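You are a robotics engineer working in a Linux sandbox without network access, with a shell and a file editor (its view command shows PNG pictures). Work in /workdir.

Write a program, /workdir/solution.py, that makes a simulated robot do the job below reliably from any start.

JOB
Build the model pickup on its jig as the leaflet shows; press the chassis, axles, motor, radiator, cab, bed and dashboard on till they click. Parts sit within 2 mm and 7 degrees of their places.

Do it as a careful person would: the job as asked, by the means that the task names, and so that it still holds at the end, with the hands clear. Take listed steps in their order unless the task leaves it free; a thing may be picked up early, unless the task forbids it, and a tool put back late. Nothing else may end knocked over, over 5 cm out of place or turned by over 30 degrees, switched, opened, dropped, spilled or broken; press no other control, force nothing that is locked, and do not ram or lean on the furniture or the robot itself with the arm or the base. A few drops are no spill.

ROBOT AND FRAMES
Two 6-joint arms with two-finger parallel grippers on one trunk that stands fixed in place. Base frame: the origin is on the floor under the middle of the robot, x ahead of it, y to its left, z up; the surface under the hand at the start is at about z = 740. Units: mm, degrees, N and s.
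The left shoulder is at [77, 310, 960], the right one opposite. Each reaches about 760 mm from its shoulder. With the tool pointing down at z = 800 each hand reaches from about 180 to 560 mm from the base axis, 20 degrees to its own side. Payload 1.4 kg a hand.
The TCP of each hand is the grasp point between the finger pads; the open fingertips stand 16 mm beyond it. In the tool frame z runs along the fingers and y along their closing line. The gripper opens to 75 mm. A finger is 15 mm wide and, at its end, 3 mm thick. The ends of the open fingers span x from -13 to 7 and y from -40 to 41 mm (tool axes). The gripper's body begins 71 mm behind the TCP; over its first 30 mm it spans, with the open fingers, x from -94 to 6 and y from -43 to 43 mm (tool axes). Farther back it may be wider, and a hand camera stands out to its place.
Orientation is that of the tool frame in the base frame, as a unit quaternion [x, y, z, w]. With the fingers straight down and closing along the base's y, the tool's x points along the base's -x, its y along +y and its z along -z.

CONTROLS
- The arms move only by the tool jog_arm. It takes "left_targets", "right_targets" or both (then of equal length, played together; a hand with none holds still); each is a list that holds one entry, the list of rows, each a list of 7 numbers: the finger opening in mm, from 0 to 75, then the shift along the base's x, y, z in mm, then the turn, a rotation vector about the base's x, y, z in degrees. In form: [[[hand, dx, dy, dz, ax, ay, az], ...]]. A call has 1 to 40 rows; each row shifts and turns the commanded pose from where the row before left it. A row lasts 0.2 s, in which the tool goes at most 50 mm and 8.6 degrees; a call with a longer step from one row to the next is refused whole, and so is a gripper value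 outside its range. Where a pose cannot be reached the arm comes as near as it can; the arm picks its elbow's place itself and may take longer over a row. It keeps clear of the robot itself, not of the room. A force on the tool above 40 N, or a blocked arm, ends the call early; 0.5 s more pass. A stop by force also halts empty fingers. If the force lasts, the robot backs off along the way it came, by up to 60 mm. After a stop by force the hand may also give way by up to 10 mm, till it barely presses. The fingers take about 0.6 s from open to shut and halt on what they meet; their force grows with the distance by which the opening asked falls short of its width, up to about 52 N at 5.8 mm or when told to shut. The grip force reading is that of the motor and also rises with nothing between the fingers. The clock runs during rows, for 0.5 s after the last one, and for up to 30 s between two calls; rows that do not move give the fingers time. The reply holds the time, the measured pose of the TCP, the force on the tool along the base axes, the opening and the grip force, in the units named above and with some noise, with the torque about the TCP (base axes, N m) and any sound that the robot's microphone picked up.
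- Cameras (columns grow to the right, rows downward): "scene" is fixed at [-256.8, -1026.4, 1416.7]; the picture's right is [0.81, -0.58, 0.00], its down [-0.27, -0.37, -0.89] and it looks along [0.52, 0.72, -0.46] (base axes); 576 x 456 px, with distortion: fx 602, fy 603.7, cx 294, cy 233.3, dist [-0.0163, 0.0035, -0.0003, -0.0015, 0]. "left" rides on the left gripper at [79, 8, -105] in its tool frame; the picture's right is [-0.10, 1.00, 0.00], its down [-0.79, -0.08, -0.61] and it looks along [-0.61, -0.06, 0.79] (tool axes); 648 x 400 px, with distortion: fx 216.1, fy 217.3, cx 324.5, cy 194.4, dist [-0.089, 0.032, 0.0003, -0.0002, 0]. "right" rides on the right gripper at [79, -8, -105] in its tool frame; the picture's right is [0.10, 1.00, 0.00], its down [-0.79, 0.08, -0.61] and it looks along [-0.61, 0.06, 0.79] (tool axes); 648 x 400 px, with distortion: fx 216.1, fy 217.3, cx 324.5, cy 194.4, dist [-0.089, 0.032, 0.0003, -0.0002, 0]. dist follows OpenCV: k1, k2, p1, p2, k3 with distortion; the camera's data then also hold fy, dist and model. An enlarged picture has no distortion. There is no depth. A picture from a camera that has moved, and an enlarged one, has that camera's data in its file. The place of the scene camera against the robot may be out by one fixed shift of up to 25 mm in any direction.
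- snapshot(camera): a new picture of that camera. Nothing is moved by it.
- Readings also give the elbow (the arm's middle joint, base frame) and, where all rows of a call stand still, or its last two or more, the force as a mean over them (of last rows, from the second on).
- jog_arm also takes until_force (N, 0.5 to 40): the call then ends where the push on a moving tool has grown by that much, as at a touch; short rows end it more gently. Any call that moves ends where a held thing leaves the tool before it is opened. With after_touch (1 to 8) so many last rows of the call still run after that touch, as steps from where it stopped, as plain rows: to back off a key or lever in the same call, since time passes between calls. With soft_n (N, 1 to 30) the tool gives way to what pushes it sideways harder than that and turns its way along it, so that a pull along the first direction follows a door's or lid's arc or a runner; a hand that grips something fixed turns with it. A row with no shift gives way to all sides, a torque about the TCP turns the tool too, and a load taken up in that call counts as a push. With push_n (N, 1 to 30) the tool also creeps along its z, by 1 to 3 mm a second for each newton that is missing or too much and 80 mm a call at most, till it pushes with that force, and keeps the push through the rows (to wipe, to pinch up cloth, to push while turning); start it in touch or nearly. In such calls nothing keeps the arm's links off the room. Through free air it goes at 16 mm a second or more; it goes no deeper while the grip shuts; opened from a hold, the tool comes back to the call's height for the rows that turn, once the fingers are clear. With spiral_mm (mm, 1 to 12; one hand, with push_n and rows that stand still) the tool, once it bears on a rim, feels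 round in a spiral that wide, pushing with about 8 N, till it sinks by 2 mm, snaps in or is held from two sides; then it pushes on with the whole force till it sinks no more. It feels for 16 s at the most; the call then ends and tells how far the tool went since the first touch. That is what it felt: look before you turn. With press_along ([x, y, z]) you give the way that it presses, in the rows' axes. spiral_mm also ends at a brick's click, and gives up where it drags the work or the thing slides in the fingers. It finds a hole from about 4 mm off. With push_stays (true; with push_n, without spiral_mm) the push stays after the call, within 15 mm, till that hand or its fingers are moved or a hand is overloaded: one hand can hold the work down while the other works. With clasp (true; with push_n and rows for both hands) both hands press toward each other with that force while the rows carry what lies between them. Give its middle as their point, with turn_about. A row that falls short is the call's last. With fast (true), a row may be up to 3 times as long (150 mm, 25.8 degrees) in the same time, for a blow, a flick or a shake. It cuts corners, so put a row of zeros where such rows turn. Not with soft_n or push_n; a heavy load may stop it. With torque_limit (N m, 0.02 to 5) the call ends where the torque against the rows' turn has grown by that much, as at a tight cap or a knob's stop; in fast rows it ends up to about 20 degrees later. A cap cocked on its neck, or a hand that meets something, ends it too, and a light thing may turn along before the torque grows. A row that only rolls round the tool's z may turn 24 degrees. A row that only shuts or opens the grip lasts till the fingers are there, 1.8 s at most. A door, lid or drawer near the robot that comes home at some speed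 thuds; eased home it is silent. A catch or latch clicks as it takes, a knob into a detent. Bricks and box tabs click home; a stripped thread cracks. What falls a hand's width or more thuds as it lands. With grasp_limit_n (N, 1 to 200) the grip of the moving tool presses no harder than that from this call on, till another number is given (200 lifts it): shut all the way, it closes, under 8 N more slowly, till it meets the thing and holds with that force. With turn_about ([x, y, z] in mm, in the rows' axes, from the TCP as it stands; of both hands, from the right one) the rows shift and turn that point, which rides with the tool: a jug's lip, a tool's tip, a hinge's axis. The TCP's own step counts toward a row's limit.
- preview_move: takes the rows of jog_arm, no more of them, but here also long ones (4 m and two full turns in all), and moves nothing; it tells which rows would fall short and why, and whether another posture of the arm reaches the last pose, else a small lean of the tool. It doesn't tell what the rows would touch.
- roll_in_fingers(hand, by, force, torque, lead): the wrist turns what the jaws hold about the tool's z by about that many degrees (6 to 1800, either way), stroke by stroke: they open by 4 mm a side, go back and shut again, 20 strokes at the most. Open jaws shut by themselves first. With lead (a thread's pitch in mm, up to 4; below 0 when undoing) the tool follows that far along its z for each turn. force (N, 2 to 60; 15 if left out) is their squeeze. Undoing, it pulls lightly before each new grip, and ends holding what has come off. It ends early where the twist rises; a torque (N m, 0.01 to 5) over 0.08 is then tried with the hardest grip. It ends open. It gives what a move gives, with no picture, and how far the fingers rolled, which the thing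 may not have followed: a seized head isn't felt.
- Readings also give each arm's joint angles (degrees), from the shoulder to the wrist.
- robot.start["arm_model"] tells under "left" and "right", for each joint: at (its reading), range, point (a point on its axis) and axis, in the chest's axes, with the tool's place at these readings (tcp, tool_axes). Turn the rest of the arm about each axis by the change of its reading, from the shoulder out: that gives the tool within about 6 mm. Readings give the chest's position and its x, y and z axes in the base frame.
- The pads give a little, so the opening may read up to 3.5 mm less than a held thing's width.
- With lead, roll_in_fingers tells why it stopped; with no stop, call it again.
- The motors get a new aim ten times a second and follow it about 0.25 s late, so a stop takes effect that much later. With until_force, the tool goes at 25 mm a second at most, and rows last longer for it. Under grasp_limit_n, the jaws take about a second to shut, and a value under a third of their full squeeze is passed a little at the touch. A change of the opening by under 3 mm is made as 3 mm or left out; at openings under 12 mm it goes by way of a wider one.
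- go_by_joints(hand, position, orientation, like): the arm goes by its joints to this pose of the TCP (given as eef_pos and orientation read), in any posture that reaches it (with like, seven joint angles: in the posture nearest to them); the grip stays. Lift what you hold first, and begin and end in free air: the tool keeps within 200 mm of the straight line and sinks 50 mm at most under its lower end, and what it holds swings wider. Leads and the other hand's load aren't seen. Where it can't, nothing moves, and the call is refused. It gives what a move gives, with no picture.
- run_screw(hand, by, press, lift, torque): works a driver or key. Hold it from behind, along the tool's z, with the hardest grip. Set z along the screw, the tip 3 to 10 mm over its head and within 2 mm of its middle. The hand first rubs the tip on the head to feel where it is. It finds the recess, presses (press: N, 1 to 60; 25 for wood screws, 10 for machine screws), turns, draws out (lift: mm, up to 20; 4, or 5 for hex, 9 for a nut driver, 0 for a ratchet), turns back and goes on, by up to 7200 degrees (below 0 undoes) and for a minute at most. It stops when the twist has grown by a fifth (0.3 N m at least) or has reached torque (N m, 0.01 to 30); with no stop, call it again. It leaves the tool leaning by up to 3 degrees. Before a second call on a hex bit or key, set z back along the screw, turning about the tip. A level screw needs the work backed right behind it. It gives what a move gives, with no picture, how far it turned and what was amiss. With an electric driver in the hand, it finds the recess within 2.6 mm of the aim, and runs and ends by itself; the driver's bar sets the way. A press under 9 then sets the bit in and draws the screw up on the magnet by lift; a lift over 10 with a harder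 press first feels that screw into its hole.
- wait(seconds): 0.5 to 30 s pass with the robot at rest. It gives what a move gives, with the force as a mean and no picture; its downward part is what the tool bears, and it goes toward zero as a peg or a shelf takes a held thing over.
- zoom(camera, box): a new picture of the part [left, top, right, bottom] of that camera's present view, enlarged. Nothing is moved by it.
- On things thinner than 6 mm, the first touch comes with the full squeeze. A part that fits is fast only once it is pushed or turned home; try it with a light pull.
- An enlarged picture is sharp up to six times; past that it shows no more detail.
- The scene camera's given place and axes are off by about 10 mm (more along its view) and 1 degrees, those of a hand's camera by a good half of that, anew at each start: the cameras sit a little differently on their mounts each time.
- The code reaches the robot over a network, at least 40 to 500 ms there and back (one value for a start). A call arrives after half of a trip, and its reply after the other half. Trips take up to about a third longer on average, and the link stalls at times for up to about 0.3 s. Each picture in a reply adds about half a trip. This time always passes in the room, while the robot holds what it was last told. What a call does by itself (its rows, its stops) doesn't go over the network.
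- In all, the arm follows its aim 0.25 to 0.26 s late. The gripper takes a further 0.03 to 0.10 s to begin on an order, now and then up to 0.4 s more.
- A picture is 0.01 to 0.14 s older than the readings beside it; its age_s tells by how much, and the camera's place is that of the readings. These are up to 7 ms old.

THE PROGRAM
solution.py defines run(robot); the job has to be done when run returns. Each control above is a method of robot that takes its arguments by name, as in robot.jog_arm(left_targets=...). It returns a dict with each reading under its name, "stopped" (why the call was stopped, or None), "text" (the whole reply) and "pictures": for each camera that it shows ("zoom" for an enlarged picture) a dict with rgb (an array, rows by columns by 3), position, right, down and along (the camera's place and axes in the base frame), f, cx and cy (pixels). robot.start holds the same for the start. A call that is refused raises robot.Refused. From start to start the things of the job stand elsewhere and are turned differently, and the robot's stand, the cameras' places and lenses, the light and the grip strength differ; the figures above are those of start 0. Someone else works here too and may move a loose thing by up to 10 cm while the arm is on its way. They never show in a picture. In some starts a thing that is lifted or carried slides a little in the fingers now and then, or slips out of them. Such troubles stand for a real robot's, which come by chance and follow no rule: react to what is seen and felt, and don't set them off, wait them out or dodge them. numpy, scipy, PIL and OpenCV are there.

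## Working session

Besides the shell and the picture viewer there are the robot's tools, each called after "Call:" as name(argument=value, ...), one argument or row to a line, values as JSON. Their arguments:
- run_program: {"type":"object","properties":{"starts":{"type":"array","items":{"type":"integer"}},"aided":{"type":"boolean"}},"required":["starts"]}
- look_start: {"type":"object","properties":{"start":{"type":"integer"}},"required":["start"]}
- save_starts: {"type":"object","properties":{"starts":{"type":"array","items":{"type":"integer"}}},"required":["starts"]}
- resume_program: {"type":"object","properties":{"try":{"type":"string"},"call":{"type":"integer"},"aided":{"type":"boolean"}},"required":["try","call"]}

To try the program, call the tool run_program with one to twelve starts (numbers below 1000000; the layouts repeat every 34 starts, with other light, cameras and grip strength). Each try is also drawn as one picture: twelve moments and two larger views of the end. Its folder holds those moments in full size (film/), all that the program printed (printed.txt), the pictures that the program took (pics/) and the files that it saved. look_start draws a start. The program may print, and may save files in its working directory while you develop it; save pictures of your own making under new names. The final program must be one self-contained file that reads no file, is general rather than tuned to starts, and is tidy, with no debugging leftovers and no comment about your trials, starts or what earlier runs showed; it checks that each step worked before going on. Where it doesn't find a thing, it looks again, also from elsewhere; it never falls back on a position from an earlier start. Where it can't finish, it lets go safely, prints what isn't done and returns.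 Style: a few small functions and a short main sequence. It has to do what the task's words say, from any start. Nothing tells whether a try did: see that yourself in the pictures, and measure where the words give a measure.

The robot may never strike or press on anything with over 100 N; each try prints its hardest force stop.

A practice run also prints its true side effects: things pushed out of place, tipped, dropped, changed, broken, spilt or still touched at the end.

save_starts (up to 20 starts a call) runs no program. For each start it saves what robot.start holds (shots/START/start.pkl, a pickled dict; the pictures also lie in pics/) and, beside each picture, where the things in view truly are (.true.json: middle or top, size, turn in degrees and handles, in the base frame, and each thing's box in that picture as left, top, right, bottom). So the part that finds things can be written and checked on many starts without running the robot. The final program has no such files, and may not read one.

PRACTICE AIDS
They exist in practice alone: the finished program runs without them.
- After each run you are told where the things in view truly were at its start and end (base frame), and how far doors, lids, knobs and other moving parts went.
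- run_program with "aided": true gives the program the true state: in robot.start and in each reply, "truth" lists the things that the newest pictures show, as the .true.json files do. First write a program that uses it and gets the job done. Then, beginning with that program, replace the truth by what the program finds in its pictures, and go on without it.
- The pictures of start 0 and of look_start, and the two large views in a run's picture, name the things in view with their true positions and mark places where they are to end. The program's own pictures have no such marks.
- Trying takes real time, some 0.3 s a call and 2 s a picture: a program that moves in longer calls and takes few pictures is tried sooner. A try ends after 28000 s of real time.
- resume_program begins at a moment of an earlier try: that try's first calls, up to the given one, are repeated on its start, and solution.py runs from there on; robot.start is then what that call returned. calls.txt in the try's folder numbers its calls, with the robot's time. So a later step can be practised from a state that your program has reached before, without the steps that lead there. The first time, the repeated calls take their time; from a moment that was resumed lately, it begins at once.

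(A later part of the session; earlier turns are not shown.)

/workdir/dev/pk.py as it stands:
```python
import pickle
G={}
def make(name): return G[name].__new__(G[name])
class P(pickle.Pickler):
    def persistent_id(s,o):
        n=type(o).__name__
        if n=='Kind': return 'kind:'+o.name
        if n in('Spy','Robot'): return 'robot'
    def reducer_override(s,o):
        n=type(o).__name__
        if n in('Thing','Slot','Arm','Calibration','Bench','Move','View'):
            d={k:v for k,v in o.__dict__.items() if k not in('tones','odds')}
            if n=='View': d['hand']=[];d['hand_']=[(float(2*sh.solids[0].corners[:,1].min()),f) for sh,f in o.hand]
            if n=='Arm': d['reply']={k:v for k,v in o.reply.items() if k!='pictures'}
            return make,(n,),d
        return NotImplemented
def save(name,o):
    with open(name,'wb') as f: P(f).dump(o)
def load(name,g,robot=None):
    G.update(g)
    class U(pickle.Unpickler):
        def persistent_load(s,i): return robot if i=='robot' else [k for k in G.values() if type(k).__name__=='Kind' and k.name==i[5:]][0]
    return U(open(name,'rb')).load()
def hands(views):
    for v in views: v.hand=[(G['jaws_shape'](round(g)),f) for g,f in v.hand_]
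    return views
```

View /workdir/m.png

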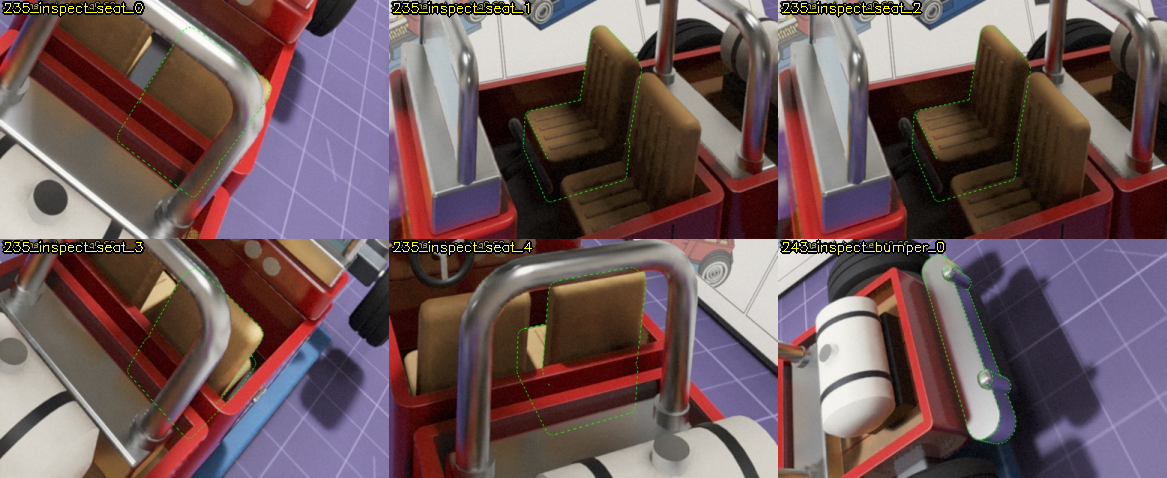

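Call:
run_program(
  starts=[109,114,115,116,117,118],
)

```text
start 109: the program ran to its end; ended at 2882 s after 2247 calls; force stops 0; side effects: none; picture: runs/063_start109/film.png
truly, at the start (base frame, mm): chrome truck bumper middle [325.0, 237.0, 751.0], turned 12.0 degrees; whitewall wheel middle [484.0, 261.0, 773.0], turned -90.0 degrees; whitewall wheel middle [530.0, 261.0, 773.0], turned -90.0 degrees; chrome truck bumper middle [350.0, 35.0, 754.0], turned 164.0 degrees; whitewall wheel middle [576.0, 261.0, 773.0], turned -90.0 degrees; whitewall wheel middle [622.0, 261.0, 773.0], turned -90.0 degrees; tan bucket seat middle [494.0, 1.0, 763.0], turned 91.0 degrees; tan bucket seat middle [589.0, -226.0, 763.0], turned -50.0 degrees; chrome windshield middle [309.0, -181.0, 743.0], turned -11.0 degrees; chrome roll bar middle [465.0, -343.0, 769.0], turned 151.0 degrees; white fuel tank middle [341.0, -362.0, 760.0], turned -34.0 degrees; black chassis middle [423.0, -40.0, 754.0], turned -90.0 degrees; gray axle middle [556.0, 121.0, 751.0], turned 85.0 degrees; gray axle middle [593.0, 199.0, 751.0], turned 105.0 degrees; yellow truck motor middle [478.0, 197.0, 765.0], turned 89.0 degrees; chrome radiator shell middle [434.0, 128.0, 753.0], turned -92.0 degrees
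truly, at the end (base frame, mm): chrome truck bumper middle [553.0, -158.0, 796.0], turned 91.0 degrees; whitewall wheel middle [511.0, -128.0, 793.0], turned -90.0 degrees; whitewall wheel middle [511.0, 58.0, 793.0], turned -90.0 degrees; chrome truck bumper middle [553.0, 79.0, 796.0], turned -90.0 degrees; whitewall wheel middle [596.0, 58.0, 793.0], turned -90.0 degrees; whitewall wheel middle [595.0, -128.0, 793.0], turned -90.0 degrees; tan bucket seat middle [540.0, -68.0, 815.0], turned -91.0 degrees; chrome windshield middle [553.0, -29.0, 842.0], turned -90.0 degrees; chrome roll bar middle [553.0, -101.0, 828.0], turned 89.0 degrees; white fuel tank middle [553.0, -130.0, 818.0], turned -90.0 degrees; black chassis middle [553.0, -40.0, 786.0], turned -90.0 degrees; gray axle middle [554.0, 58.0, 793.0], turned 90.0 degrees; gray axle middle [553.0, -128.0, 793.0], turned 90.0 degrees; yellow truck motor middle [553.0, 7.0, 807.0], turned -90.0 degrees; chrome radiator shell middle [553.0, 41.0, 809.0], turned -90.0 degrees; red truck cab middle [553.0, -53.0, 805.0], turned -90.0 degrees
The pickup is built.

start 114: the program ran to its end; ended at 2362 s after 1600 calls; force stops 0; side effects: none; picture: runs/063_start114/film.png
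truly, at the start (base frame, mm): chrome truck bumper middle [306.0, 326.0, 753.0], turned 50.0 degrees; whitewall wheel middle [384.0, 261.0, 773.0], turned -90.0 degrees; whitewall wheel middle [430.0, 261.0, 773.0], turned -90.0 degrees; chrome truck bumper middle [256.0, 220.0, 754.0], turned 5.0 degrees; whitewall wheel middle [476.0, 261.0, 773.0], turned -90.0 degrees; whitewall wheel middle [522.0, 261.0, 773.0], turned -90.0 degrees; tan bucket seat middle [230.0, -67.0, 762.0], turned 125.0 degrees; tan bucket seat middle [388.0, -149.0, 763.0], turned 109.0 degrees; chrome windshield middle [242.0, -181.0, 761.0], turned -44.0 degrees; chrome roll bar middle [255.0, -325.0, 769.0], turned -166.0 degrees; white fuel tank middle [406.0, -416.0, 754.0], turned 62.0 degrees; black chassis middle [323.0, -40.0, 754.0], turned -90.0 degrees; gray axle middle [497.0, 192.0, 751.0], turned -103.0 degrees; gray axle middle [525.0, 4.0, 751.0], turned 170.0 degrees; yellow truck motor middle [404.0, 191.0, 765.0], turned 8.0 degrees; chrome radiator shell middle [366.0, -86.0, 753.0], turned -1.0 degrees
truly, at the end (base frame, mm): chrome truck bumper middle [453.0, -159.0, 796.0], turned 91.0 degrees; whitewall wheel middle [411.0, -128.0, 793.0], turned -90.0 degrees; whitewall wheel middle [411.0, 58.0, 793.0], turned -90.0 degrees; chrome truck bumper middle [453.0, 79.0, 796.0], turned -90.0 degrees; whitewall wheel middle [495.0, 58.0, 793.0], turned -90.0 degrees; whitewall wheel middle [495.0, -128.0, 793.0], turned -90.0 degrees; tan bucket seat middle [467.0, -69.0, 815.0], turned -90.0 degrees; tan bucket seat middle [440.0, -69.0, 815.0], turned -90.0 degrees; chrome windshield middle [453.0, -29.0, 842.0], turned 90.0 degrees; chrome roll bar middle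 [454.0, -101.0, 828.0], turned -90.0 degrees; white fuel tank middle [453.0, -130.0, 818.0], turned 90.0 degrees; black chassis middle [453.0, -40.0, 786.0], turned -90.0 degrees; gray axle middle [453.0, -128.0, 793.0], turned -90.0 degrees; gray axle middle [453.0, 58.0, 793.0], turned 90.0 degrees; yellow truck motor middle [453.0, 7.0, 807.0], turned -90.0 degrees; chrome radiator shell middle [453.0, 41.0, 809.0], turned -89.0 degrees
The pickup is built.

start 115: the program ran to its end; ended at 2452 s after 1842 calls; force stops 1, the hardest at 40 N; side effects: none; picture: runs/063_start115/film.png
truly, at the start (base frame, mm): chrome truck bumper middle [301.0, 344.0, 754.0], turned 176.0 degrees; whitewall wheel middle [434.0, 311.0, 773.0], turned -90.0 degrees; whitewall wheel middle [480.0, 311.0, 773.0], turned -90.0 degrees; chrome truck bumper middle [633.0, 276.0, 754.0], turned 139.0 degrees; whitewall wheel middle [526.0, 311.0, 773.0], turned -90.0 degrees; whitewall wheel middle [572.0, 311.0, 773.0], turned -90.0 degrees; tan bucket seat middle [423.0, -72.0, 763.0], turned -15.0 degrees; tan bucket seat middle [589.0, -44.0, 763.0], turned 164.0 degrees; chrome windshield middle [435.0, -260.0, 761.0], turned 118.0 degrees; chrome roll bar middle [609.0, -280.0, 769.0], turned 127.0 degrees; white fuel tank middle [321.0, -300.0, 760.0], turned -20.0 degrees; black chassis middle [373.0, 10.0, 754.0], turned -90.0 degrees; gray axle middle [431.0, 212.0, 751.0], turned 32.0 degrees; gray axle middle [539.0, 186.0, 751.0], turned -66.0 degrees; yellow truck motor middle [294.0, -35.0, 765.0], turned 130.0 degrees; chrome radiator shell middle [360.0, 231.0, 753.0], turned -52.0 degrees
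truly, at the end (base frame, mm): chrome truck bumper middle [503.0, -109.0, 796.0], turned 91.0 degrees; whitewall wheel middle [461.0, -78.0, 793.0], turned -90.0 degrees; whitewall wheel middle [460.0, 108.0, 793.0], turned -89.0 degrees; chrome truck bumper middle [503.0, 128.0, 796.0], turned -90.0 degrees; whitewall wheel middle [545.0, 108.0, 793.0], turned -90.0 degrees; whitewall wheel middle [545.0, -78.0, 793.0], turned -90.0 degrees; tan bucket seat middle [490.0, -19.0, 815.0], turned -90.0 degrees; tan bucket seat middle [517.0, -19.0, 815.0], turned -90.0 degrees; chrome windshield middle [503.0, 21.0, 842.0], turned -89.0 degrees; chrome roll bar middle [503.0, -51.0, 828.0], turned 90.0 degrees; white fuel tank middle [503.0, -80.0, 818.0], turned 90.0 degrees; black chassis middle [503.0, 10.0, 786.0], turned -90.0 degrees; gray axle middle [503.0, -78.0, 793.0], turned 90.0 degrees; gray axle middle [503.0, 108.0, 793.0], turned -90.0 degrees; yellow truck motor middle [503.0, 57.0, 807.0], turned -89.0 degrees; chrome radiator shell middle [503.0, 91.0, 809.0], turned -90.0 degrees
cab: it has slid in the fingers
The pickup is built.

start 116: the program ran to its end; ended at 2571 s after 1949 calls; force stops 0; side effects: none; picture: runs/063_start116/film.png
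truly, at the start (base frame, mm): chrome truck bumper middle [388.0, 418.0, 754.0], turned -84.0 degrees; whitewall wheel middle [334.0, 361.0, 773.0], turned -90.0 degrees; whitewall wheel middle [380.0, 361.0, 773.0], turned -90.0 degrees; chrome truck bumper middle [197.0, 312.0, 754.0], turned 27.0 degrees; whitewall wheel middle [426.0, 361.0, 773.0], turned -90.0 degrees; whitewall wheel middle [472.0, 361.0, 773.0], turned -90.0 degrees; tan bucket seat middle [212.0, -57.0, 763.0], turned -67.0 degrees; tan bucket seat middle [337.0, 124.0, 763.0], turned -32.0 degrees; chrome windshield middle [405.0, -156.0, 761.0], turned 14.0 degrees; chrome roll bar middle [291.0, -239.0, 769.0], turned -36.0 degrees; white fuel tank middle [352.0, -229.0, 760.0], turned -141.0 degrees; black chassis middle [273.0, 60.0, 754.0], turned -90.0 degrees; gray axle middle [495.0, 122.0, 751.0], turned 0.0 degrees; gray axle middle [443.0, 287.0, 751.0], turned -90.0 degrees; yellow truck motor middle [333.0, 255.0, 765.0], turned -90.0 degrees; chrome radiator shell middle [221.0, 235.0, 753.0], turned 35.0 degrees
truly, at the end (base frame, mm): chrome truck bumper middle [402.0, 179.0, 796.0], turned -90.0 degrees; whitewall wheel middle [361.0, -28.0, 793.0], turned -90.0 degrees; whitewall wheel middle [361.0, 158.0, 793.0], turned -90.0 degrees; chrome truck bumper middle [403.0, -58.0, 796.0], turned 90.0 degrees; whitewall wheel middle [445.0, 158.0, 793.0], turned -90.0 degrees; whitewall wheel middle [445.0, -28.0, 793.0], turned -90.0 degrees; tan bucket seat middle [389.0, 32.0, 815.0], turned -89.0 degrees; tan bucket seat middle [416.0, 32.0, 815.0], turned -90.0 degrees; chrome windshield middle [403.0, 71.0, 842.0], turned 90.0 degrees; chrome roll bar middle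 [403.0, -1.0, 828.0], turned 90.0 degrees; white fuel tank middle [403.0, -30.0, 818.0], turned -90.0 degrees; black chassis middle [403.0, 60.0, 786.0], turned -90.0 degrees; gray axle middle [403.0, 158.0, 793.0], turned 90.0 degrees; yellow truck motor middle [403.0, 107.0, 807.0], turned -90.0 degrees; chrome radiator shell middle [403.0, 141.0, 809.0], turned -89.0 degrees; red truck cab middle [403.0, 47.0, 805.0], turned -90.0 degrees
chassis: it is no longer where it was
radiator: it has not stayed as it was set down
The pickup is built.

start 117: the program ran to its end; ended at 2756 s after 2178 calls; force stops 0; side effects: none; picture: runs/063_start117/film.png
truly, at the start (base frame, mm): chrome truck bumper middle [477.0, 388.0, 752.0], turned -37.0 degrees; whitewall wheel middle [334.0, 311.0, 773.0], turned -90.0 degrees; whitewall wheel middle [380.0, 311.0, 773.0], turned -90.0 degrees; chrome truck bumper middle [202.0, 145.0, 754.0], turned -97.0 degrees; whitewall wheel middle [426.0, 311.0, 773.0], turned -90.0 degrees; whitewall wheel middle [472.0, 311.0, 773.0], turned -90.0 degrees; tan bucket seat middle [466.0, 89.0, 763.0], turned 98.0 degrees; tan bucket seat middle [252.0, -187.0, 763.0], turned 48.0 degrees; chrome windshield middle [195.0, -73.0, 761.0], turned 84.0 degrees; chrome roll bar middle [212.0, -310.0, 769.0], turned -77.0 degrees; white fuel tank middle [531.0, -300.0, 760.0], turned -105.0 degrees; black chassis middle [273.0, 10.0, 754.0], turned -90.0 degrees; gray axle middle [430.0, 182.0, 751.0], turned 95.0 degrees; gray axle middle [443.0, 237.0, 751.0], turned -90.0 degrees; yellow truck motor middle [560.0, 270.0, 765.0], turned -71.0 degrees; chrome radiator shell middle [206.0, 252.0, 753.0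], turned -56.0 degrees
truly, at the end (base frame, mm): chrome truck bumper middle [403.0, -108.0, 796.0], turned 90.0 degrees; whitewall wheel middle [361.0, -78.0, 793.0], turned -90.0 degrees; whitewall wheel middle [361.0, 108.0, 793.0], turned -90.0 degrees; chrome truck bumper middle [403.0, 129.0, 796.0], turned -90.0 degrees; whitewall wheel middle [445.0, 108.0, 793.0], turned -90.0 degrees; whitewall wheel middle [445.0, -78.0, 793.0], turned -90.0 degrees; tan bucket seat middle [417.0, -19.0, 815.0], turned -90.0 degrees; tan bucket seat middle [390.0, -19.0, 815.0], turned -90.0 degrees; chrome windshield middle [403.0, 21.0, 842.0], turned 91.0 degrees; chrome roll bar middle [404.0, -51.0, 828.0], turned -90.0 degrees; white fuel tank middle [403.0, -80.0, 818.0], turned -90.0 degrees; black chassis middle [403.0, 10.0, 786.0], turned -90.0 degrees; gray axle middle [403.0, 108.0, 793.0], turned 90.0 degrees; yellow truck motor middle [403.0, 57.0, 807.0], turned -89.0 degrees; chrome radiator shell middle [403.0, 91.0, 809.0], turned -90.0 degrees; red truck cab middle [403.0, -3.0, 805.0], turned -90.0 degrees
seat: the arm has no free way
windshield: it has shifted in the fingers
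The pickup is built.

start 118: the program ran to its end; ended at 2683 s after 1907 calls; force stops 0; side effects: none; picture: runs/063_start118/film.png
truly, at the start (base frame, mm): chrome truck bumper middle [212.0, 328.0, 754.0], turned -99.0 degrees; whitewall wheel middle [334.0, 311.0, 773.0], turned -90.0 degrees; whitewall wheel middle [380.0, 311.0, 773.0], turned -90.0 degrees; chrome truck bumper middle [207.0, 268.0, 754.0], turned 17.0 degrees; whitewall wheel middle [426.0, 311.0, 773.0], turned -90.0 degrees; whitewall wheel middle [472.0, 311.0, 773.0], turned -90.0 degrees; tan bucket seat middle [417.0, -193.0, 763.0], turned 95.0 degrees; tan bucket seat middle [444.0, -244.0, 763.0], turned 74.0 degrees; chrome windshield middle [222.0, -225.0, 761.0], turned 89.0 degrees; chrome roll bar middle [354.0, -335.0, 769.0], turned -107.0 degrees; white fuel tank middle [191.0, -288.0, 760.0], turned -46.0 degrees; black chassis middle [201.0, 35.0, 754.0], turned 83.0 degrees; gray axle middle [443.0, 185.0, 751.0], turned -90.0 degrees; gray axle middle [443.0, 237.0, 751.0], turned -90.0 degrees; yellow truck motor middle [332.0, 154.0, 765.0], turned 120.0 degrees; chrome radiator shell middle [466.0, 58.0, 753.0], turned -171.0 degrees
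truly, at the end (base frame, mm): chrome truck bumper middle [403.0, -109.0, 796.0], turned 90.0 degrees; whitewall wheel middle [361.0, -78.0, 793.0], turned -90.0 degrees; whitewall wheel middle [359.0, 108.0, 793.0], turned -89.0 degrees; chrome truck bumper middle [403.0, 129.0, 796.0], turned -90.0 degrees; whitewall wheel middle [446.0, 108.0, 793.0], turned -90.0 degrees; whitewall wheel middle [445.0, -78.0, 793.0], turned -90.0 degrees; tan bucket seat middle [389.0, -19.0, 815.0], turned -90.0 degrees; tan bucket seat middle [416.0, -19.0, 815.0], turned -91.0 degrees; chrome windshield middle [403.0, 21.0, 842.0], turned -90.0 degrees; chrome roll bar middle [403.0, -51.0, 828.0], turned -90.0 degrees; white fuel tank middle [403.0, -80.0, 818.0], turned -90.0 degrees; black chassis middle [403.0, 10.0, 786.0], turned -90.0 degrees; gray axle middle [403.0, 108.0, 793.0], turned -90.0 degrees; yellow truck motor middle [403.0, 57.0, 807.0], turned -90.0 degrees; chrome radiator shell middle [403.0, 91.0, 809.0], turned -89.0 degrees; red truck cab middle [403.0, -3.0, 805.0], turned -90.0 degrees
chassis: the hand has met something
The pickup is built.
```

```bash
cd /workdir; md5sum solution.py; ls runs/063_start118 | head; cat runs/063_start118/printed.txt; ls runs/063_start118/film
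```

```text
0da6e9ff0a5a5bf65efc64d4867f0cb7  solution.py
calls.txt
film
film.png
pics
printed.txt
solution.py
chassis: the hand has met something
The pickup is built.
00_0s.png
01_54s.png
02_136s.png
03_246s.png
04_380s.png
05_598s.png
06_914s.png
07_1124s.png
08_1383s.png
09_1712s.png
10_2342s.png
11_2683s.png
```

View /workdir/runs/063_start118/film.png

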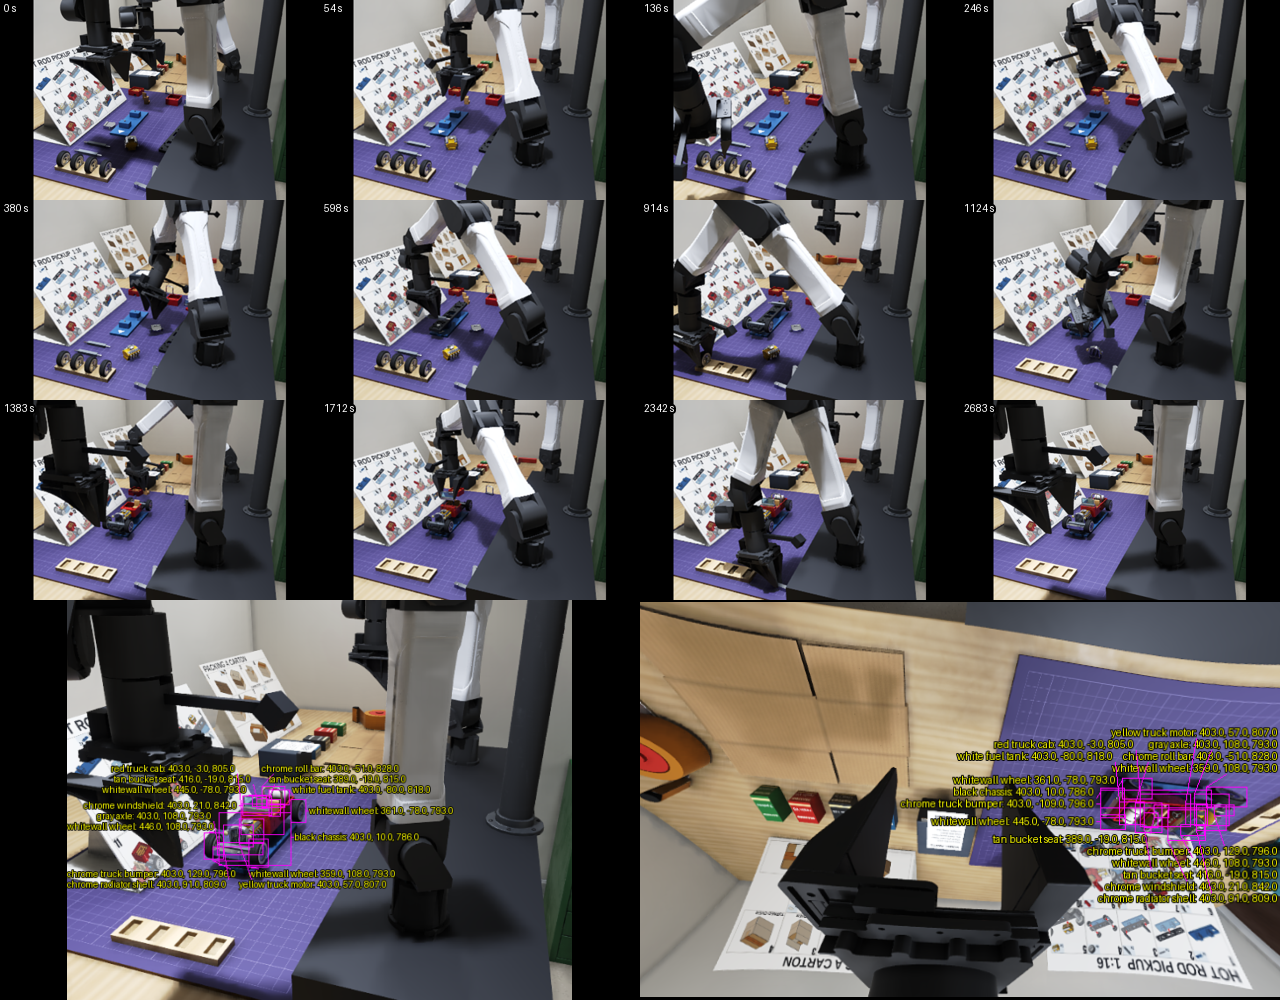

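```bash
cd /workdir; tail -75 runs/063_start118/calls.txt | cut -c1-150; ls runs/063_start118/pics | wc -l
```

```text
1833 2578.3 s snapshot
1834 2579.7 s wait
1835 2580.0 s zoom
1836 2586.4 s jog_arm
1837 2586.6 s snapshot
1838 2588.0 s wait
1839 2588.3 s snapshot
1840 2589.7 s wait
1841 2589.9 s snapshot
1842 2591.3 s wait
1843 2591.7 s zoom
1844 2598.1 s jog_arm
1845 2601.7 s jog_arm
1846 2602.0 s snapshot
1847 2602.4 s zoom
1848 2606.8 s jog_arm
1849 2607.0 s snapshot
1850 2607.4 s zoom
1851 2610.3 s jog_arm
1852 2610.6 s snapshot
1853 2611.9 s wait
1854 2612.2 s snapshot
1855 2613.6 s wait
1856 2613.8 s snapshot
1857 2615.2 s wait
1858 2615.5 s zoom
1859 2616.8 s snapshot
1860 2618.1 s wait
1861 2618.4 s snapshot
1862 2619.8 s wait
1863 2620.0 s snapshot
1864 2621.4 s wait
1865 2621.7 s zoom
1866 2622.3 s zoom
1867 2627.2 s jog_arm
1868 2630.8 s jog_arm
1869 2631.1 s snapshot
1870 2632.5 s wait
1871 2632.7 s snapshot
1872 2634.1 s wait
1873 2634.3 s snapshot
1874 2635.7 s wait
1875 2636.0 s zoom
1876 2639.6 s jog_arm
1877 2639.8 s snapshot
1878 2641.2 s wait
1879 2641.5 s snapshot
1880 2642.8 s wait
1881 2643.1 s snapshot
1882 2644.7 s wait
1883 2644.9 s zoom
1884 2647.8 s jog_arm
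1885 2648.0 s snapshot
1886 2649.4 s wait
1887 2649.7 s snapshot
1888 2651.0 s wait
1889 2651.3 s snapshot
1890 2652.7 s wait
1891 2653.0 s zoom
1892 2659.2 s jog_arm
1893 2662.8 s jog_arm
1894 2663.1 s snapshot
1895 2663.5 s zoom
1896 2667.9 s jog_arm
1897 2668.1 s snapshot
1898 2669.5 s wait
1899 2669.7 s snapshot
1900 2671.1 s wait
1901 2671.3 s snapshot
1902 2672.7 s wait
1903 2673.0 s zoom
1904 2676.8 s jog_arm
1905 2677.1 s snapshot
1906 2677.5 s zoom
1907 2682.7 s jog_arm
1620
```

```bash
cd /workdir; cat dev/h.py; grep -h -E "PUSH IN|REVIEWED|height" runs/062_start5[79]/log.txt | tail -40 | cut -c1-160
```

```text
import sys,time,json,traceback,os
sys.path.insert(0,'/workdir/dev')
import pk
np.set_printoptions(precision=1,suppress=True,linewidth=250)
ARG=json.load(open('/workdir/dev/arg.json'));ARG.update(ARG.get(os.getcwd().split('start')[-1],{}))
def LOG(*a):
    with open('log.txt','a') as f: print(*a,file=f)
def odd(r): return [l for l in r['text'].splitlines() if not l.startswith(('left_','right_','clock','chest','left joints','right joints','stops so far'))]
class Spy:
    def __init__(s,robot): s.r=robot;s.start=robot.start;s.Refused=robot.Refused;s.n=0;s.clock=0
    def __getattr__(s,k):
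        f=getattr(s.r,k)
        def g(*a,**kw):
            s.n+=1
            try: r=f(*a,**kw)
            except s.Refused as e: LOG('  !! refused',s.n,k,str(e)[:200]);raise
            s.clock=r.get('clock',s.clock)
            o=[l for l in odd(r) if k not in('snapshot','zoom') or 'heard' in l]
            if o and o!=['heard: snap']: LOG('  !!',s.n,k,sys._getframe(4).f_code.co_name,' | '.join(o)[:330])
            return r
        return g
def overlay(view,things,gamma=0.75,col=(0,255,0)):
    im=(255*(view.rgb[...,::-1]/255)**gamma).astype(np.uint8).copy()
    for k,(shape,frame) in enumerate(things):
        e=shape.seen_edges(apply(inv(frame),view.camera[:3,3]));P=apply(frame,e[:,:3])
        ok=in_sight(view,P,[t for j,t in enumerate(things) if j!=k]);T=e[:,4:7]@frame[:3,:3].T*e[:,3:4]*0.22
        for a,b in zip(view.pixels(P-T)[ok],view.pixels(P+T)[ok]):
            cv2.line(im,tuple((a*16).round().astype(int).tolist()),tuple((b*16).round().astype(int).tolist()),col,1,cv2.LINE_AA,4)
    return np.ascontiguousarray(im[::-1,::-1])
SHOTS=[0]
def show(tag,views,things,text='',keep=None):
    os.makedirs('o',exist_ok=True);name='%03d_%s'%(SHOTS[0],tag.replace(' ','_'));SHOTS[0]+=1
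    for k,view in enumerate(views):
        im=overlay(view,things)
        for c,w in(((0,0,0),3),((0,255,255),1)): cv2.putText(im,name+' '+text,(3,14),0,.5,c,w)
        cv2.imwrite('o/%s_%d.jpg'%(name,k),im)
    pk.save('o/'+name+'.pkl',(views,[f for _,f in things],keep));return SHOTS[0]-1
def kind_of(shape): return ([k for k in [JIG,RACK,LEAFLET]+PARTS if k.shape is shape]+[JIG])[0]
def describe(T): return '%d/%d'%(round(np.degrees(np.arctan2(-T[1,0],-T[0,0]))),round(np.degrees(np.arccos(-T[2,2].clip(-1,1)))))
def wrap(name,owner=None):
    def deco(f):
        old=getattr(owner,name) if owner else globals()[name]
        def new(*a,**k): return f(old,*a,**k)
        setattr(owner,name,new) if owner else globals().__setitem__(name,new)
    return deco
LAST={}
def caller(skip=('new','_','fit_here','seen_proud','fit_truck','<genexpr>','<listcomp>')):
    f=sys._getframe(1)
    while f.f_code.co_name in skip: f=f.f_back
    return f.f_code.co_name
@wrap('fit')
def _(old,shape,guess,views,spread,around=()):
    r=old(shape,guess,views,spread,around);who=caller()
    if who=='see_load' and spread[:3,:3].trace()>30 and not (r[2]>LAST['q']+.08 and LAST['q']<.55): return r
    LAST['q']=r[2]
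    if who!='examine':
        d=step_to(guess@pose(shape.middle),r[0]@pose(shape.middle));t='q%.2f %s'%(r[2],d.round(1))+(' at slot %s'%step_to(LAST['slot'].place,r[0]@LAST['slot'].on_jig)[:2] if who=='see_truck' else '')
        n=show(who+'_'+kind_of(shape).name,views,[(shape,r[0])],t,(guess,spread,[(kind_of(s),f) for s,f in around]));LOG('    fit',n,who,t,'' if views[0].sure else 'UNSURE')
    return r
@wrap('look_closely')
def _(old,b,t,n,known=()):
    w,c=old(b,t,n,known);W,C=LAST['close'] if known else([],[]);LAST['close']=W+w,C+c;return w,c
@wrap('likeliest')
def _(old,b,t,g,v,n):
    r=old(b,t,g,v,n)
    if r[0].quality<GOOD or n>2: LOG('    likeliest',n,' | '.join('q%.2f (%d,%d,%d) up%.2f'%(o.quality,*o.middle,o.pose[2,2]) for o in r[:4]))
    return r
@wrap('look_over')
def _(old,*a): LAST['over']=old(*a);return LAST['over']
@wrap('inspect')
def _(old,bench,part,*a):
    was=part.pose;t=time.time();r=old(bench,part,*a);V=sum(LAST['close'],[])
    n=show('inspect_'+part.kind.name,V[len(V)//2:],[(part.kind.shape,part.pose)],'q%.2f'%part.quality,(V,[part]+[t for t in bench.things if t is not part],0,was))
    LOG('  inspect',n,part.kind.name,r,'q%.2f'%part.quality,part.middle,'up%.2f'%part.pose[2,2],'ASKEW'*bool(askew(part.kind,part.pose)),step_to(was,part.pose).round(1),'%d views %.0fs'%(len(V)//2,time.time()-t),'' if all(v.sure for v in V) else 'UNSURE');return r
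def stock(old,bench,*a):
    t=time.time();was=list(bench.things);old(bench,*a);SHOTS[0]+=1;pk.save('stock%03d.pkl'%SHOTS[0],(LAST.pop('over'),bench,was))
    LOG('  stock',SHOTS[0],old.__name__,'%.0fs'%(time.time()-t),'missing',[k.name for k in bench.missing(PARTS)],'clutter',len(bench.clutter),'; '.join('%s q%d (%d,%d)%s'%(t.kind.name,100*t.quality,*t.middle[:2],'' if t.pose[2,2]>.99 else ' up%.2f'%t.pose[2,2]) for t in bench.things if t not in was),'suspects',' '.join('%s q%d (%d,%d)'%(t.kind.name,100*t.quality,*t.middle[:2]) for t in bench.suspects if t.kind in bench.missing(PARTS)))
wrap('take_stock')(stock);wrap('look_around')(stock)
@wrap('find_leaflet')
def _(old,views):
    t=old(views);pk.save('bearings.pkl',views);LOG('  bearings',len(views),'views; leaflet',t and (t.pose[:3,3],turn_of(t.pose),round(t.quality,2)));return t
@wrap('plan')
def _(old,bench,part,*a):
    t=time.time();m=old(bench,part,*a)
    LOG('  plan',part.kind.name,'NONE' if m is None else '%s w%.1f o%s %s>%s %s m%.0f,%.0f'%(m.arm.name,m.width,[round(o-m.width) for o in m.openings],describe(m.source@m.grip),describe(m.target@m.grip),'last' if m.last else 'regrip %s'%m.target[:2,3],m.arm.margin(m.source@m.grip),m.arm.margin(m.target@m.grip)),'%.1fs'%(time.time()-t));return m
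@wrap('plan_aside')
def _(old,bench,part):
    m=old(bench,part);LOG('  aside',part.kind.name,'NONE' if m is None else '%s w%.1f %s>%s %s'%(m.arm.name,m.width,describe(m.source@m.grip),describe(m.target@m.grip),m.target[:2,3]));return m
@wrap('plan_skewed')
def _(old,bench,part):
    m=old(bench,part);LOG('  SKEWED',part.kind.name,'NONE' if m is None else '%s w%.1f %s>%s %s'%(m.arm.name,m.width,describe(m.source@m.grip),describe(m.target@m.grip),m.target[:2,3]));return m
@wrap('plan_nudge')
def _(old,bench,part):
    t=time.time();a,T,s=old(bench,part);LOG('  NUDGE',part.kind.name,a.name,describe(T),T[:3,2],T[:3,3],s,'%.0fs'%(time.time()-t));return a,T,s
@wrap('set_aside')
def _(old,b,part):
    LAST['b']=b
    try: return old(b,part)
    except Mishap as e: LOG('  MISHAP aside',b.arms[0].robot.n,e);raise
@wrap('creep',Arm)
def _(old,a,goal,way,*tol):
    n=a.robot.n;r=old(a,goal,way,*tol);LOG('    creep',caller(),a.robot.n-n,step_to(goal,a.tool)[:3],r)
    if not r or a.robot.n-n>5: LOG('\n'.join(RING[-2-(a.robot.n-n):]))
    return r
@wrap('aim',Push)
def _(old,p,depth,force=0,*a,**k):
    old(p,depth,force,*a,**k);LAST.setdefault('push',[]).append('F%d:%.1f/%.0f%s(%.1f,%.1f)'%(force,p.height,p.arm.force@p.slot.way,'*'*p.slot.clicked,*np.delete(p.off,abs(p.slot.way).argmax())))
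    if ARG.get('peek') and p.arm.load: peek(p.arm,p.slot)
def peek(a,slot,L=None):
    v=a.look();b=LAST['b'];L=L or a.load;L.pose=a.tool@a.held if a.load else L.pose;c=a.enlarge(v,v.pixels(apply(slot.place,40*np.array([X,Y,-X,-Y]))))
    n=show('peek',[c],[(L.kind.shape,L.pose)]+[(t.kind.shape,t.pose) for t in b.truck],str(step_to(slot.place,L.pose)[:3]));LOG('      peek',n,step_to(slot.place,L.pose)[:3],'lead',a.lead.round(2))
@wrap('ease',Push)
def _(old,p,back):
    if ARG.get('peek2') and p.arm.load: peek(p.arm,p.slot)
    old(p,back);LOG('    push',caller(),p.arm.robot.n,' '.join(LAST.pop('push')),'eased %.1f'%(p.off@p.slot.way))
    if ARG.get('peek2') and p.arm.load: peek(p.arm,p.slot);LAST['peek']=p.arm.load
@wrap('grip',Arm)
def _(old,a,o):
    old(a,o)
    if LAST.get('peek'): peek(a,LAST['slot'],LAST.pop('peek'))
@wrap('pick')
def _(old,b,m): old(b,m);LOG('    picked',m.arm.robot.n,'gap',m.arm.gap,'held',step_to(pose(),m.arm.held@m.grip))
@wrap('advance')
def _(old,b,slot):
    LAST['slot']=slot;LAST['b']=b;a=b.arms[0];pk.save('s%04d.pkl'%a.robot.n,(b,LAST['slots'],a.robot.n,SHOTS[0]))
    try: return old(b,slot)
    except Mishap as e:
        if 'met' in str(e): LOG('\n'.join(LAST.get('ring',[])))
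        LOG('  MISHAP',a.robot.n,e,[f.name for f in traceback.extract_tb(e.__traceback__) if f.name not in('_','new')][1:]);LAST['bad']=LAST.get('bad',0)+1
        if LAST['bad']>ARG.get('bad',5): LOG('GIVE UP');raise SystemExit
        raise
@wrap('fill')
def _(old,b,slot):
    a=b.arms[0];k=LAST['slots'].index(slot)
    if k>ARG.get('last',99): raise Mishap('dev stop')
    if not slot.clicked: LOG('STEP',k,slot.kind.name,'call',a.robot.n,'clock %.0f real %.0f'%(a.robot.clock,time.time()-LAST['t']))
    return old(b,slot)
@wrap('review')
def _(old,b): LOG('REVIEW call',b.arms[0].robot.n);pk.save('review.pkl',(b,LAST['slots'],b.arms[0].robot.n,SHOTS[0]));r=old(b);LOG('REVIEWED',[s.kind.name for s in r]);return r
@wrap('is_home')
def _(old,b,slot): LAST['slot']=slot;r=old(b,slot);r or LOG('  not home',slot.kind.name);return r
@wrap('plan_press')
def _(old,b,slot):
    t=time.time();a,T=old(b,slot);LOG('  PRESS',slot.kind.name,a.name,describe(T),T[:3,2],'%.0fs'%(time.time()-t));return a,T
@wrap('plan_push_in')
def _(old,b,slot):
    t=time.time();m=old(b,slot);LOG('  PUSH IN',m.arm.name,describe(m.source@m.grip),m.openings,'%.0fs'%(time.time()-t));return m
@wrap('leaflet_steps')
def _(old,jig): LAST['slots']=old(jig);LOG('jig',jig.pose[:3,3],turn_of(jig.pose));return LAST['slots']
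@wrap('run')
def _(old,robot):
    robot=Spy(robot);LAST['t']=time.time()
    if not ARG.get('state'): old(robot)
    else:
        b,slots,robot.n,SHOTS[0]=pk.load('/workdir/runs/'+ARG['state'],globals(),robot);LAST['slots']=b.slots=slots;b.suspects=getattr(b,'suspects',[])
        exec(ARG.get('do',''),globals(),dict(b=b,slots=slots))
        try: print(all(fill(b,s) for s in slots if not s.part or s is [t for t in slots if t.part][-1]) and ARG.get('final') and [s.kind.name for s in review(b)])
        except Mishap as e: print(e)
    import resource;LOG('END call',robot.n,'clock %.0f real %.0f cpu %.0f MB %.0f'%(robot.clock,time.time()-LAST['t'],time.process_time(),resource.getrusage(0).ru_maxrss/1024))
RING=[]
@wrap('play',Arm)
def _(old,a,aims):
    t=a.robot.clock;r=old(a,aims);RING.append('      %d %s rows %d dt %.1f aim %s lead %s off %s F %s'%(a.robot.n,caller(('new','_','through','straight')),len(aims),a.robot.clock-t,joints_for(a.side,a.aim).round(1),np.array2string(a.lead,precision=2),step_to(a.aim,a.reading)[:3],a.force));del RING[:-9]
    if a.held_up: LAST['ring']=RING[-3:]
    return r
@wrap('straight',Arm)
def _(old,a,goal,*x,**k):
    way=unit(step_to(a.tool,goal)[:3]);old(a,goal,*x,**k);d=step_to(goal,a.tool)[:3];o=step_to(a.aim,a.reading)[:3]
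    LOG('      straight',caller(),'across %.1f along %.1f (plain %.1f %.1f)'%(norm(np.cross(d,way)),d@way,norm(np.cross(o,way)),o@way))
    fit 238 height_in q0.84 [ 0.2 -0.  -0.3  0.1  0.1  0.1] 
    fit 240 height_in q0.81 [ 0.7  0.  -0.4  0.   0.  -0.5] 
    fit 244 height_in q0.80 [ 0.1  0.3  0.1 -0.5  0.9 -0.4] 
    fit 246 height_in q0.71 [ 0.3  0.1 -1.3  0.  -0.6  0.1] 
    fit 249 height_in q0.65 [-0.1 -0.   0.1  4.2 -0.3 -0.3] 
    fit 251 height_in q0.75 [ 0.  -0.4  0.2 -0.3 -0.1 -0.1] 
    fit 253 height_in q0.72 [-0.3 -0.4  0.1 -0.5  0.3 -0.1] 
REVIEWED []
    fit 35 height_in q0.78 [-0.9  0.1  0.1  0.3 -0.2  0.3] 
    fit 43 height_in q0.88 [-0.1  0.1 -0.2  0.1  0.3  0.1] 
    fit 51 height_in q0.84 [-0.   0.3 -0.4 -0.1  0.1  0. ] 
    fit 64 height_in q0.81 [ 0.5 -0.3 -0.5 -0.1  0.4 -0.2] 
    fit 103 height_in q0.70 [-0.4 -0.2 -0.   0.3 -0.2 -0.9] 
    fit 116 height_in q0.69 [-0.2 -0.1 -0.4 -0.5  0.6 -0.3] 
    fit 133 height_in q0.65 [ 0.3 -0.1  0.2 -1.2 -0.6  0.3] 
    fit 146 height_in q0.72 [-0.2  0.1  1.4  0.5  0.2 -0.3] 
    fit 155 height_in q0.70 [ 0.2  0.2 -0.   0.2 -0.1  0. ] 
    fit 166 height_in q0.70 [-0.6  0.4 -0.5  1.  -0.4  0.5] 
    fit 181 height_in q0.63 [ 0.2  0.1 -1.1  0.4 -0.1  0.2] 
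    fit 184 height_in q0.79 [ 0.5  0.2 -0.2 -0.1  0.1  0.2] 
    fit 188 height_in q0.82 [ 0.1 -0.3  0.   0.2 -0.2 -0.8] 
    fit 190 height_in q0.72 [ 0.2 -0.2 -0.3 -1.2 -0.2 -0.6] 
    fit 194 height_in q0.74 [-0.5 -0.1  0.2 -0.  -0.  -0.1] 
  PUSH IN left 0/20 (60, 60) 2s
    fit 201 height_in q0.82 [-1.  -0.2  0.   0.   0.1  0.2] 
  PUSH IN right -17/62 (60, 60) 17s
    fit 206 height_in q0.86 [ 0.7 -0.2 -0.4  0.   0.  -0.7] 
    fit 209 height_in q0.80 [ 0.3  0.2 -0.2 -0.1  0.1  0.1] 
    fit 213 height_in q0.79 [ 0.  -0.3  0.1  0.2 -0.2 -0.8] 
    fit 215 height_in q0.71 [ 0.2 -0.2 -0.3 -1.2 -0.3 -0.6] 
    fit 219 height_in q0.74 [-0.5 -0.1  0.1 -0.1 -0.1 -0.2] 
  PUSH IN right 0/30 (60, 60) 5s
    fit 226 height_in q0.74 [-0.7  0.   0.1 -0.1  0.1 -0. ] 
    fit 229 height_in q0.78 [ 0.3  0.1 -0.2 -0.1 -0.   0.1] 
    fit 232 height_in q0.82 [ 0.1 -0.2  0.   0.   0.5 -0.1] 
    fit 234 height_in q0.67 [-0.  -0.2 -0.6 -0.1  0.4  0.1] 
    fit 237 height_in q0.62 [-0.4  0.7 -0.   1.3 -0.2  1.5] 
    fit 239 height_in q0.77 [-0.4 -0.5  0.1  0.2 -0.  -0.2] 
    fit 241 height_in q0.65 [-0.2 -0.2  0.   0.1  0.1 -0.1] 
REVIEWED []
```

```bash
cd /workdir; f=$(ls shots/340/pics/*.true.json | head -1); head -c 700 $f; echo; grep -n "WHEEL" src/07_kinds.py src/08_bench.py src/11_planning.py | cut -c1-220
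```

```text
{"time_s": 0.0, "things": [{"name": "chrome truck bumper", "centre": [252.0, 267.0, 754.0], "size": [15.0, 66.0, 16.0], "yaw": 123.0, "tilt": 0, "foot_top_z": [746.0, 762.0], "box": [424, 3, 456, 58]}, {"name": "whitewall wheel", "centre": [384.0, 211.0, 773.0], "size": [46.0, 46.0, 16.0], "yaw": -90.0, "tilt": 90, "foot_top_z": [749.0, 797.0], "box": [381, 133, 413, 154]}, {"name": "whitewall wheel", "centre": [430.0, 211.0, 773.0], "size": [46.0, 46.0, 16.0], "yaw": -90.0, "tilt": 90, "foot_top_z": [749.0, 797.0], "box": [380, 159, 409, 179]}, {"name": "chrome truck bumper", "centre": [351.0, 57.0, 754.0], "size": [15.0, 66.0, 16.0], "yaw": -95.0, "tilt": 0, "foot_top_z": [746.0, 762.0], "
src/07_kinds.py:48:WHEEL = Kind("wheel", wheel_shape(), 4, ROUND, ((X, 46, 0, (0, 0, 0)),))
src/07_kinds.py:66:PARTS = [CHASSIS, AXLE, WHEEL, MOTOR, RADIATOR, CAB, SEAT, DASHBOARD, WINDSHIELD, BED, TANK, ROLL_BAR, BUMPER]
src/07_kinds.py:114:        *((WHEEL, chassis @ pose((x, 42 * side, 15.3)), (0, 8.2 * side, 0), False, side * Y, 16) for x in (98, -88) for side in (1, -1)),
src/08_bench.py:154:        return [other for other in self.things if other is not thing and (other.kind, thing.kind) != (RACK, WHEEL)]
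src/11_planning.py:73:        self.wheels = np.vstack([points[:0], *(wheel.cloud for wheel in bench.truck if wheel.kind is WHEEL)])
src/11_planning.py:245:    stage = Stage(bench, WHEEL, bench.points(wheel), moved(wheel.pose, outward) @ ROUND[:, None] @ grips_of(WHEEL)[0], way=slot.way)
src/11_planning.py:246:    cost, route = checked_route(grip_costs_now(bench, WHEEL), stage, stage)
```

```bash
cd /workdir; cat src/07_kinds.py
```

```text
# ---------------------------------------------------------------- kinds of things and how they can lie

ONE_WAY, TWO_WAYS = spin(2, [0]), spin(2, [0, 180])
ROUND = (spin(1, np.arange(0, 360, 15)) @ TWO_WAYS[:, None]).reshape(-1, 4, 4)


@dataclass(eq=False)
class Kind:
    """A kind of thing. The turns leave it as it is; a grip is (closing axis, width, cost, places between the pads),
    and the skews turn the hand out of line with it."""
    name: str
    shape: Shape
    count: int = 1
    turns: np.ndarray = field(default_factory=lambda: ONE_WAY)
    grips: tuple = ()
    skews: np.ndarray = field(default_factory=lambda: ONE_WAY)

    @cached_property
    def weight_middle(self):
        return np.average(self.shape.middles, 0, [solid.hull.volume for solid in self.shape.solids])

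    @cached_property
    def rests(self):
        """Its poses at rest on a flat top, upright first, each with the tilt at which it topples."""
        hull, middle, found = ConvexHull(self.shape.corners), self.weight_middle, []
        for down in np.r_[[-Z], np.unique(hull.equations[:, :3].round(3), axis=0)]:
            rest = pose(rotation=Rotation.align_vectors([-Z], [down])[0].as_matrix())
            corners = apply(rest, self.shape.outline)
            rest[:3, 3] = -np.r_[apply(rest, middle)[:2], corners[:, 2].min()]
            corners = apply(rest, self.shape.outline)
            foot = cv2.convexHull(corners[corners[:, 2] < 0.25, :2].astype(np.float32))
            found.append((rest, np.degrees(np.arctan2(cv2.pointPolygonTest(foot, (0, 0), True), apply(rest, middle)[2]))))
        rests = found[:1]
        for rest, steadiness in sorted(found[1:], key=lambda item: -item[1]) if self.grips else ():
            if steadiness > 7 and all(((other @ self.turns)[:, 2, :3] @ rest[2, :3]).max() < 0.95 for other, _ in rests):
                rests.append((rest, steadiness))
        return rests


JIG = Kind("jig", jig_shape())
RACK = Kind("rack", rack_shape(), turns=TWO_WAYS)
LEAFLET = Kind("leaflet", leaflet_shape())
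CHASSIS = Kind("chassis", chassis_shape(), grips=((Y, 43.6, 0, (0, 0, 6)), (Y, 43.6, 2, (-20, 0, 6), (20, 0, 6)),
                                                  (Y, 7.6, 4, (-13, 18, 5), (-13, -18, 5)), (X, 11.7, 4, (7.85, 0, 5))))
AXLE = Kind("axle", axle_shape(), 2, TWO_WAYS, ((X, 11.8, 0, (0, 0, 6)), (X, 11.8, 1, (0, -10, 6), (0, 10, 6)), (Z, 9.8, 1, (0, 0, 4.9))))
WHEEL = Kind("wheel", wheel_shape(), 4, ROUND, ((X, 46, 0, (0, 0, 0)),))
MOTOR = Kind("motor", motor_shape(), grips=((X, 41.6, 0, (0, 0, 20)), (Y, 43, 5, (0, 0, 17))))
RADIATOR = Kind("radiator", radiator_shape(), grips=((X, 9.1, 0, (0, 0, 30)), (Y, 35.6, 1, (0, 0, 9), (0, 0, 13), (3, 0, 8)),
                                                     (Z, 40.8, 4, (0, 0, 20.4))))
CAB = Kind("cab", cab_shape(), grips=((Y, 60, 0, (0, 0, 18)), (X, 65.8, 2, (0, 0, 20)), (X, 2.7, 3, (-31.5, 0, 21)),
                                      (X, 18.1, 3, (23.9, 0, 21))))
SEAT = Kind("seat", seat_shape(), 2, grips=((turn((0, -5.5, 0)) @ X, 6.8, 0, (-10, 0, 28.5)), (X, 23.8, 3, (0, 0, 7)),
                                            (Y, 22, 1, (-10, 0, 28.5), (-9, 0, 18), (0, 0, 7)), (Z, 12.5, 3, (4, 0, 6.2))))
DASHBOARD = Kind("dashboard", dashboard_shape(), grips=((Y, 57.2, 0, (0, 0, 6)), (X, 17.6, 0.5, (0, -3, 6), (0, -9, 6))))
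WINDSHIELD = Kind("windshield", windshield_shape(), 1, TWO_WAYS, ((X, 11.6, 0, (0, 0, 5.3)), (Y, 53.2, 1, (0, 0, 5.3)),
                                                                  (Y, 52.6, 4, (0, 0, 14))))
BED = Kind("bed", bed_shape(), grips=((Y, 56, 0, (0, 0, 20)), (Y, 56, 1, (15, 0, 20)), (X, 59.8, 1, (0, 0, 18)),
                                      (X, 2.9, 3, (-28.4, 0, 22))))
TANK = Kind("tank", tank_shape(), 1, TWO_WAYS, ((Y, 38, 0, (0, 0, 17.5)), (X, 20.6, 1, (0, 0, 17.5))))
ROLL_BAR = Kind("roll bar", roll_bar_shape(), 1, TWO_WAYS, ((Y, 45.4, 0, (0, 0, 27), (0, 0, 17)), (X, 5.4, 2, (0, -15, 37), (0, 15, 37)),
                                                            (X, 13, 2, (0, 0, 5.5))))
BUMPER = Kind("bumper", bumper_shape(), 2, grips=((X, 11.6, 0, (0, 0, 6)), (Y, 66, 1, (0, 0, 6), (4, 0, 6)), (Z, 11.4, 1, (0, 0, 5.7)),
                                                  (X, 14.7, 6, (1.55, -20, 6), (1.55, 20, 6))))
PARTS = [CHASSIS, AXLE, WHEEL, MOTOR, RADIATOR, CAB, SEAT, DASHBOARD, WINDSHIELD, BED, TANK, ROLL_BAR, BUMPER]


@dataclass(eq=False)
class Slot:
    """A part's place on the jig. It slides in along an axis by the depth; at the spot a finger can press it home."""
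    jig: object
    kind: Kind
    on_jig: np.ndarray
    spot: tuple
    clicks: bool = False
    axis: np.ndarray = field(default_factory=lambda: Z)
    depth: float = 6
    part: object = None
    clicked: bool = False
    seen_proud: bool = False
    presses: int = 0

    @property
    def place(self):
        return self.jig.pose @ self.on_jig

    @property
    def way(self):
        """The direction in which its part comes off."""
        return self.jig.pose[:3, :3] @ self.axis

    @property
    def from_above(self):
        return self.axis[2] > 0.5

    def around(self, angles):
        """Directions across its way."""
        return Rotation.align_vectors([self.way], [Z])[0].apply(spin(2, angles)[..., :3, 0])

    @property
    def forces(self):
        """The steps by which the push on its part rises. Sideways the jig stands only a light one."""
        return (7, 10, 15, 20, 25, 30, 34) if self.clicks else (5, 10) if self.from_above else (2.5, 2.5, 4)


def leaflet_steps(jig):
    """The slots on the jig, in the leaflet's order."""
    chassis = pose((0, 0, 32.1))
    cab, bed = chassis @ pose((-13, 0, 10)), chassis @ pose((-79, 0, 10))
    return [Slot(jig, *step) for step in (
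        (CHASSIS, chassis, (-10, 18, 10), True),
        *((AXLE, chassis @ pose((x, 0, 10)), (0, 0, 9.8), True) for x in (98, -88)),
        *((WHEEL, chassis @ pose((x, 42 * side, 15.3)), (0, 8.2 * side, 0), False, side * Y, 16) for x in (98, -88) for side in (1, -1)),
        (MOTOR, chassis @ pose((47, 0, 10)), (0, 0, 38), True),
        (RADIATOR, chassis @ pose((81, 0, 10)), (0, 0, 40.8), True),
        (CAB, cab, (0, 0, 9.2), True),
        *((SEAT, cab @ pose((-15, y, 9.1)), (3, 0, 12.5)) for y in (13.5, -13.5)),
        (DASHBOARD, cab @ pose((24, 0, 28)), (0, 0, 10), True),
        (WINDSHIELD, cab @ pose((24, 0, 38)), (0, 0, 31.1)),
        (BED, bed, (3, 0, 16.2), True),
        (TANK, bed @ pose((-11, 0, 16.3)), (0, 0, 30.1)),
        (ROLL_BAR, bed @ pose((18, 0, 16.3)), (0, 0, 45.9)),
        *((BUMPER, chassis @ spin(2, yaw) @ pose((117, 0, 10)), (0, 0, 11.4)) for yaw in (0, 180)))]
```

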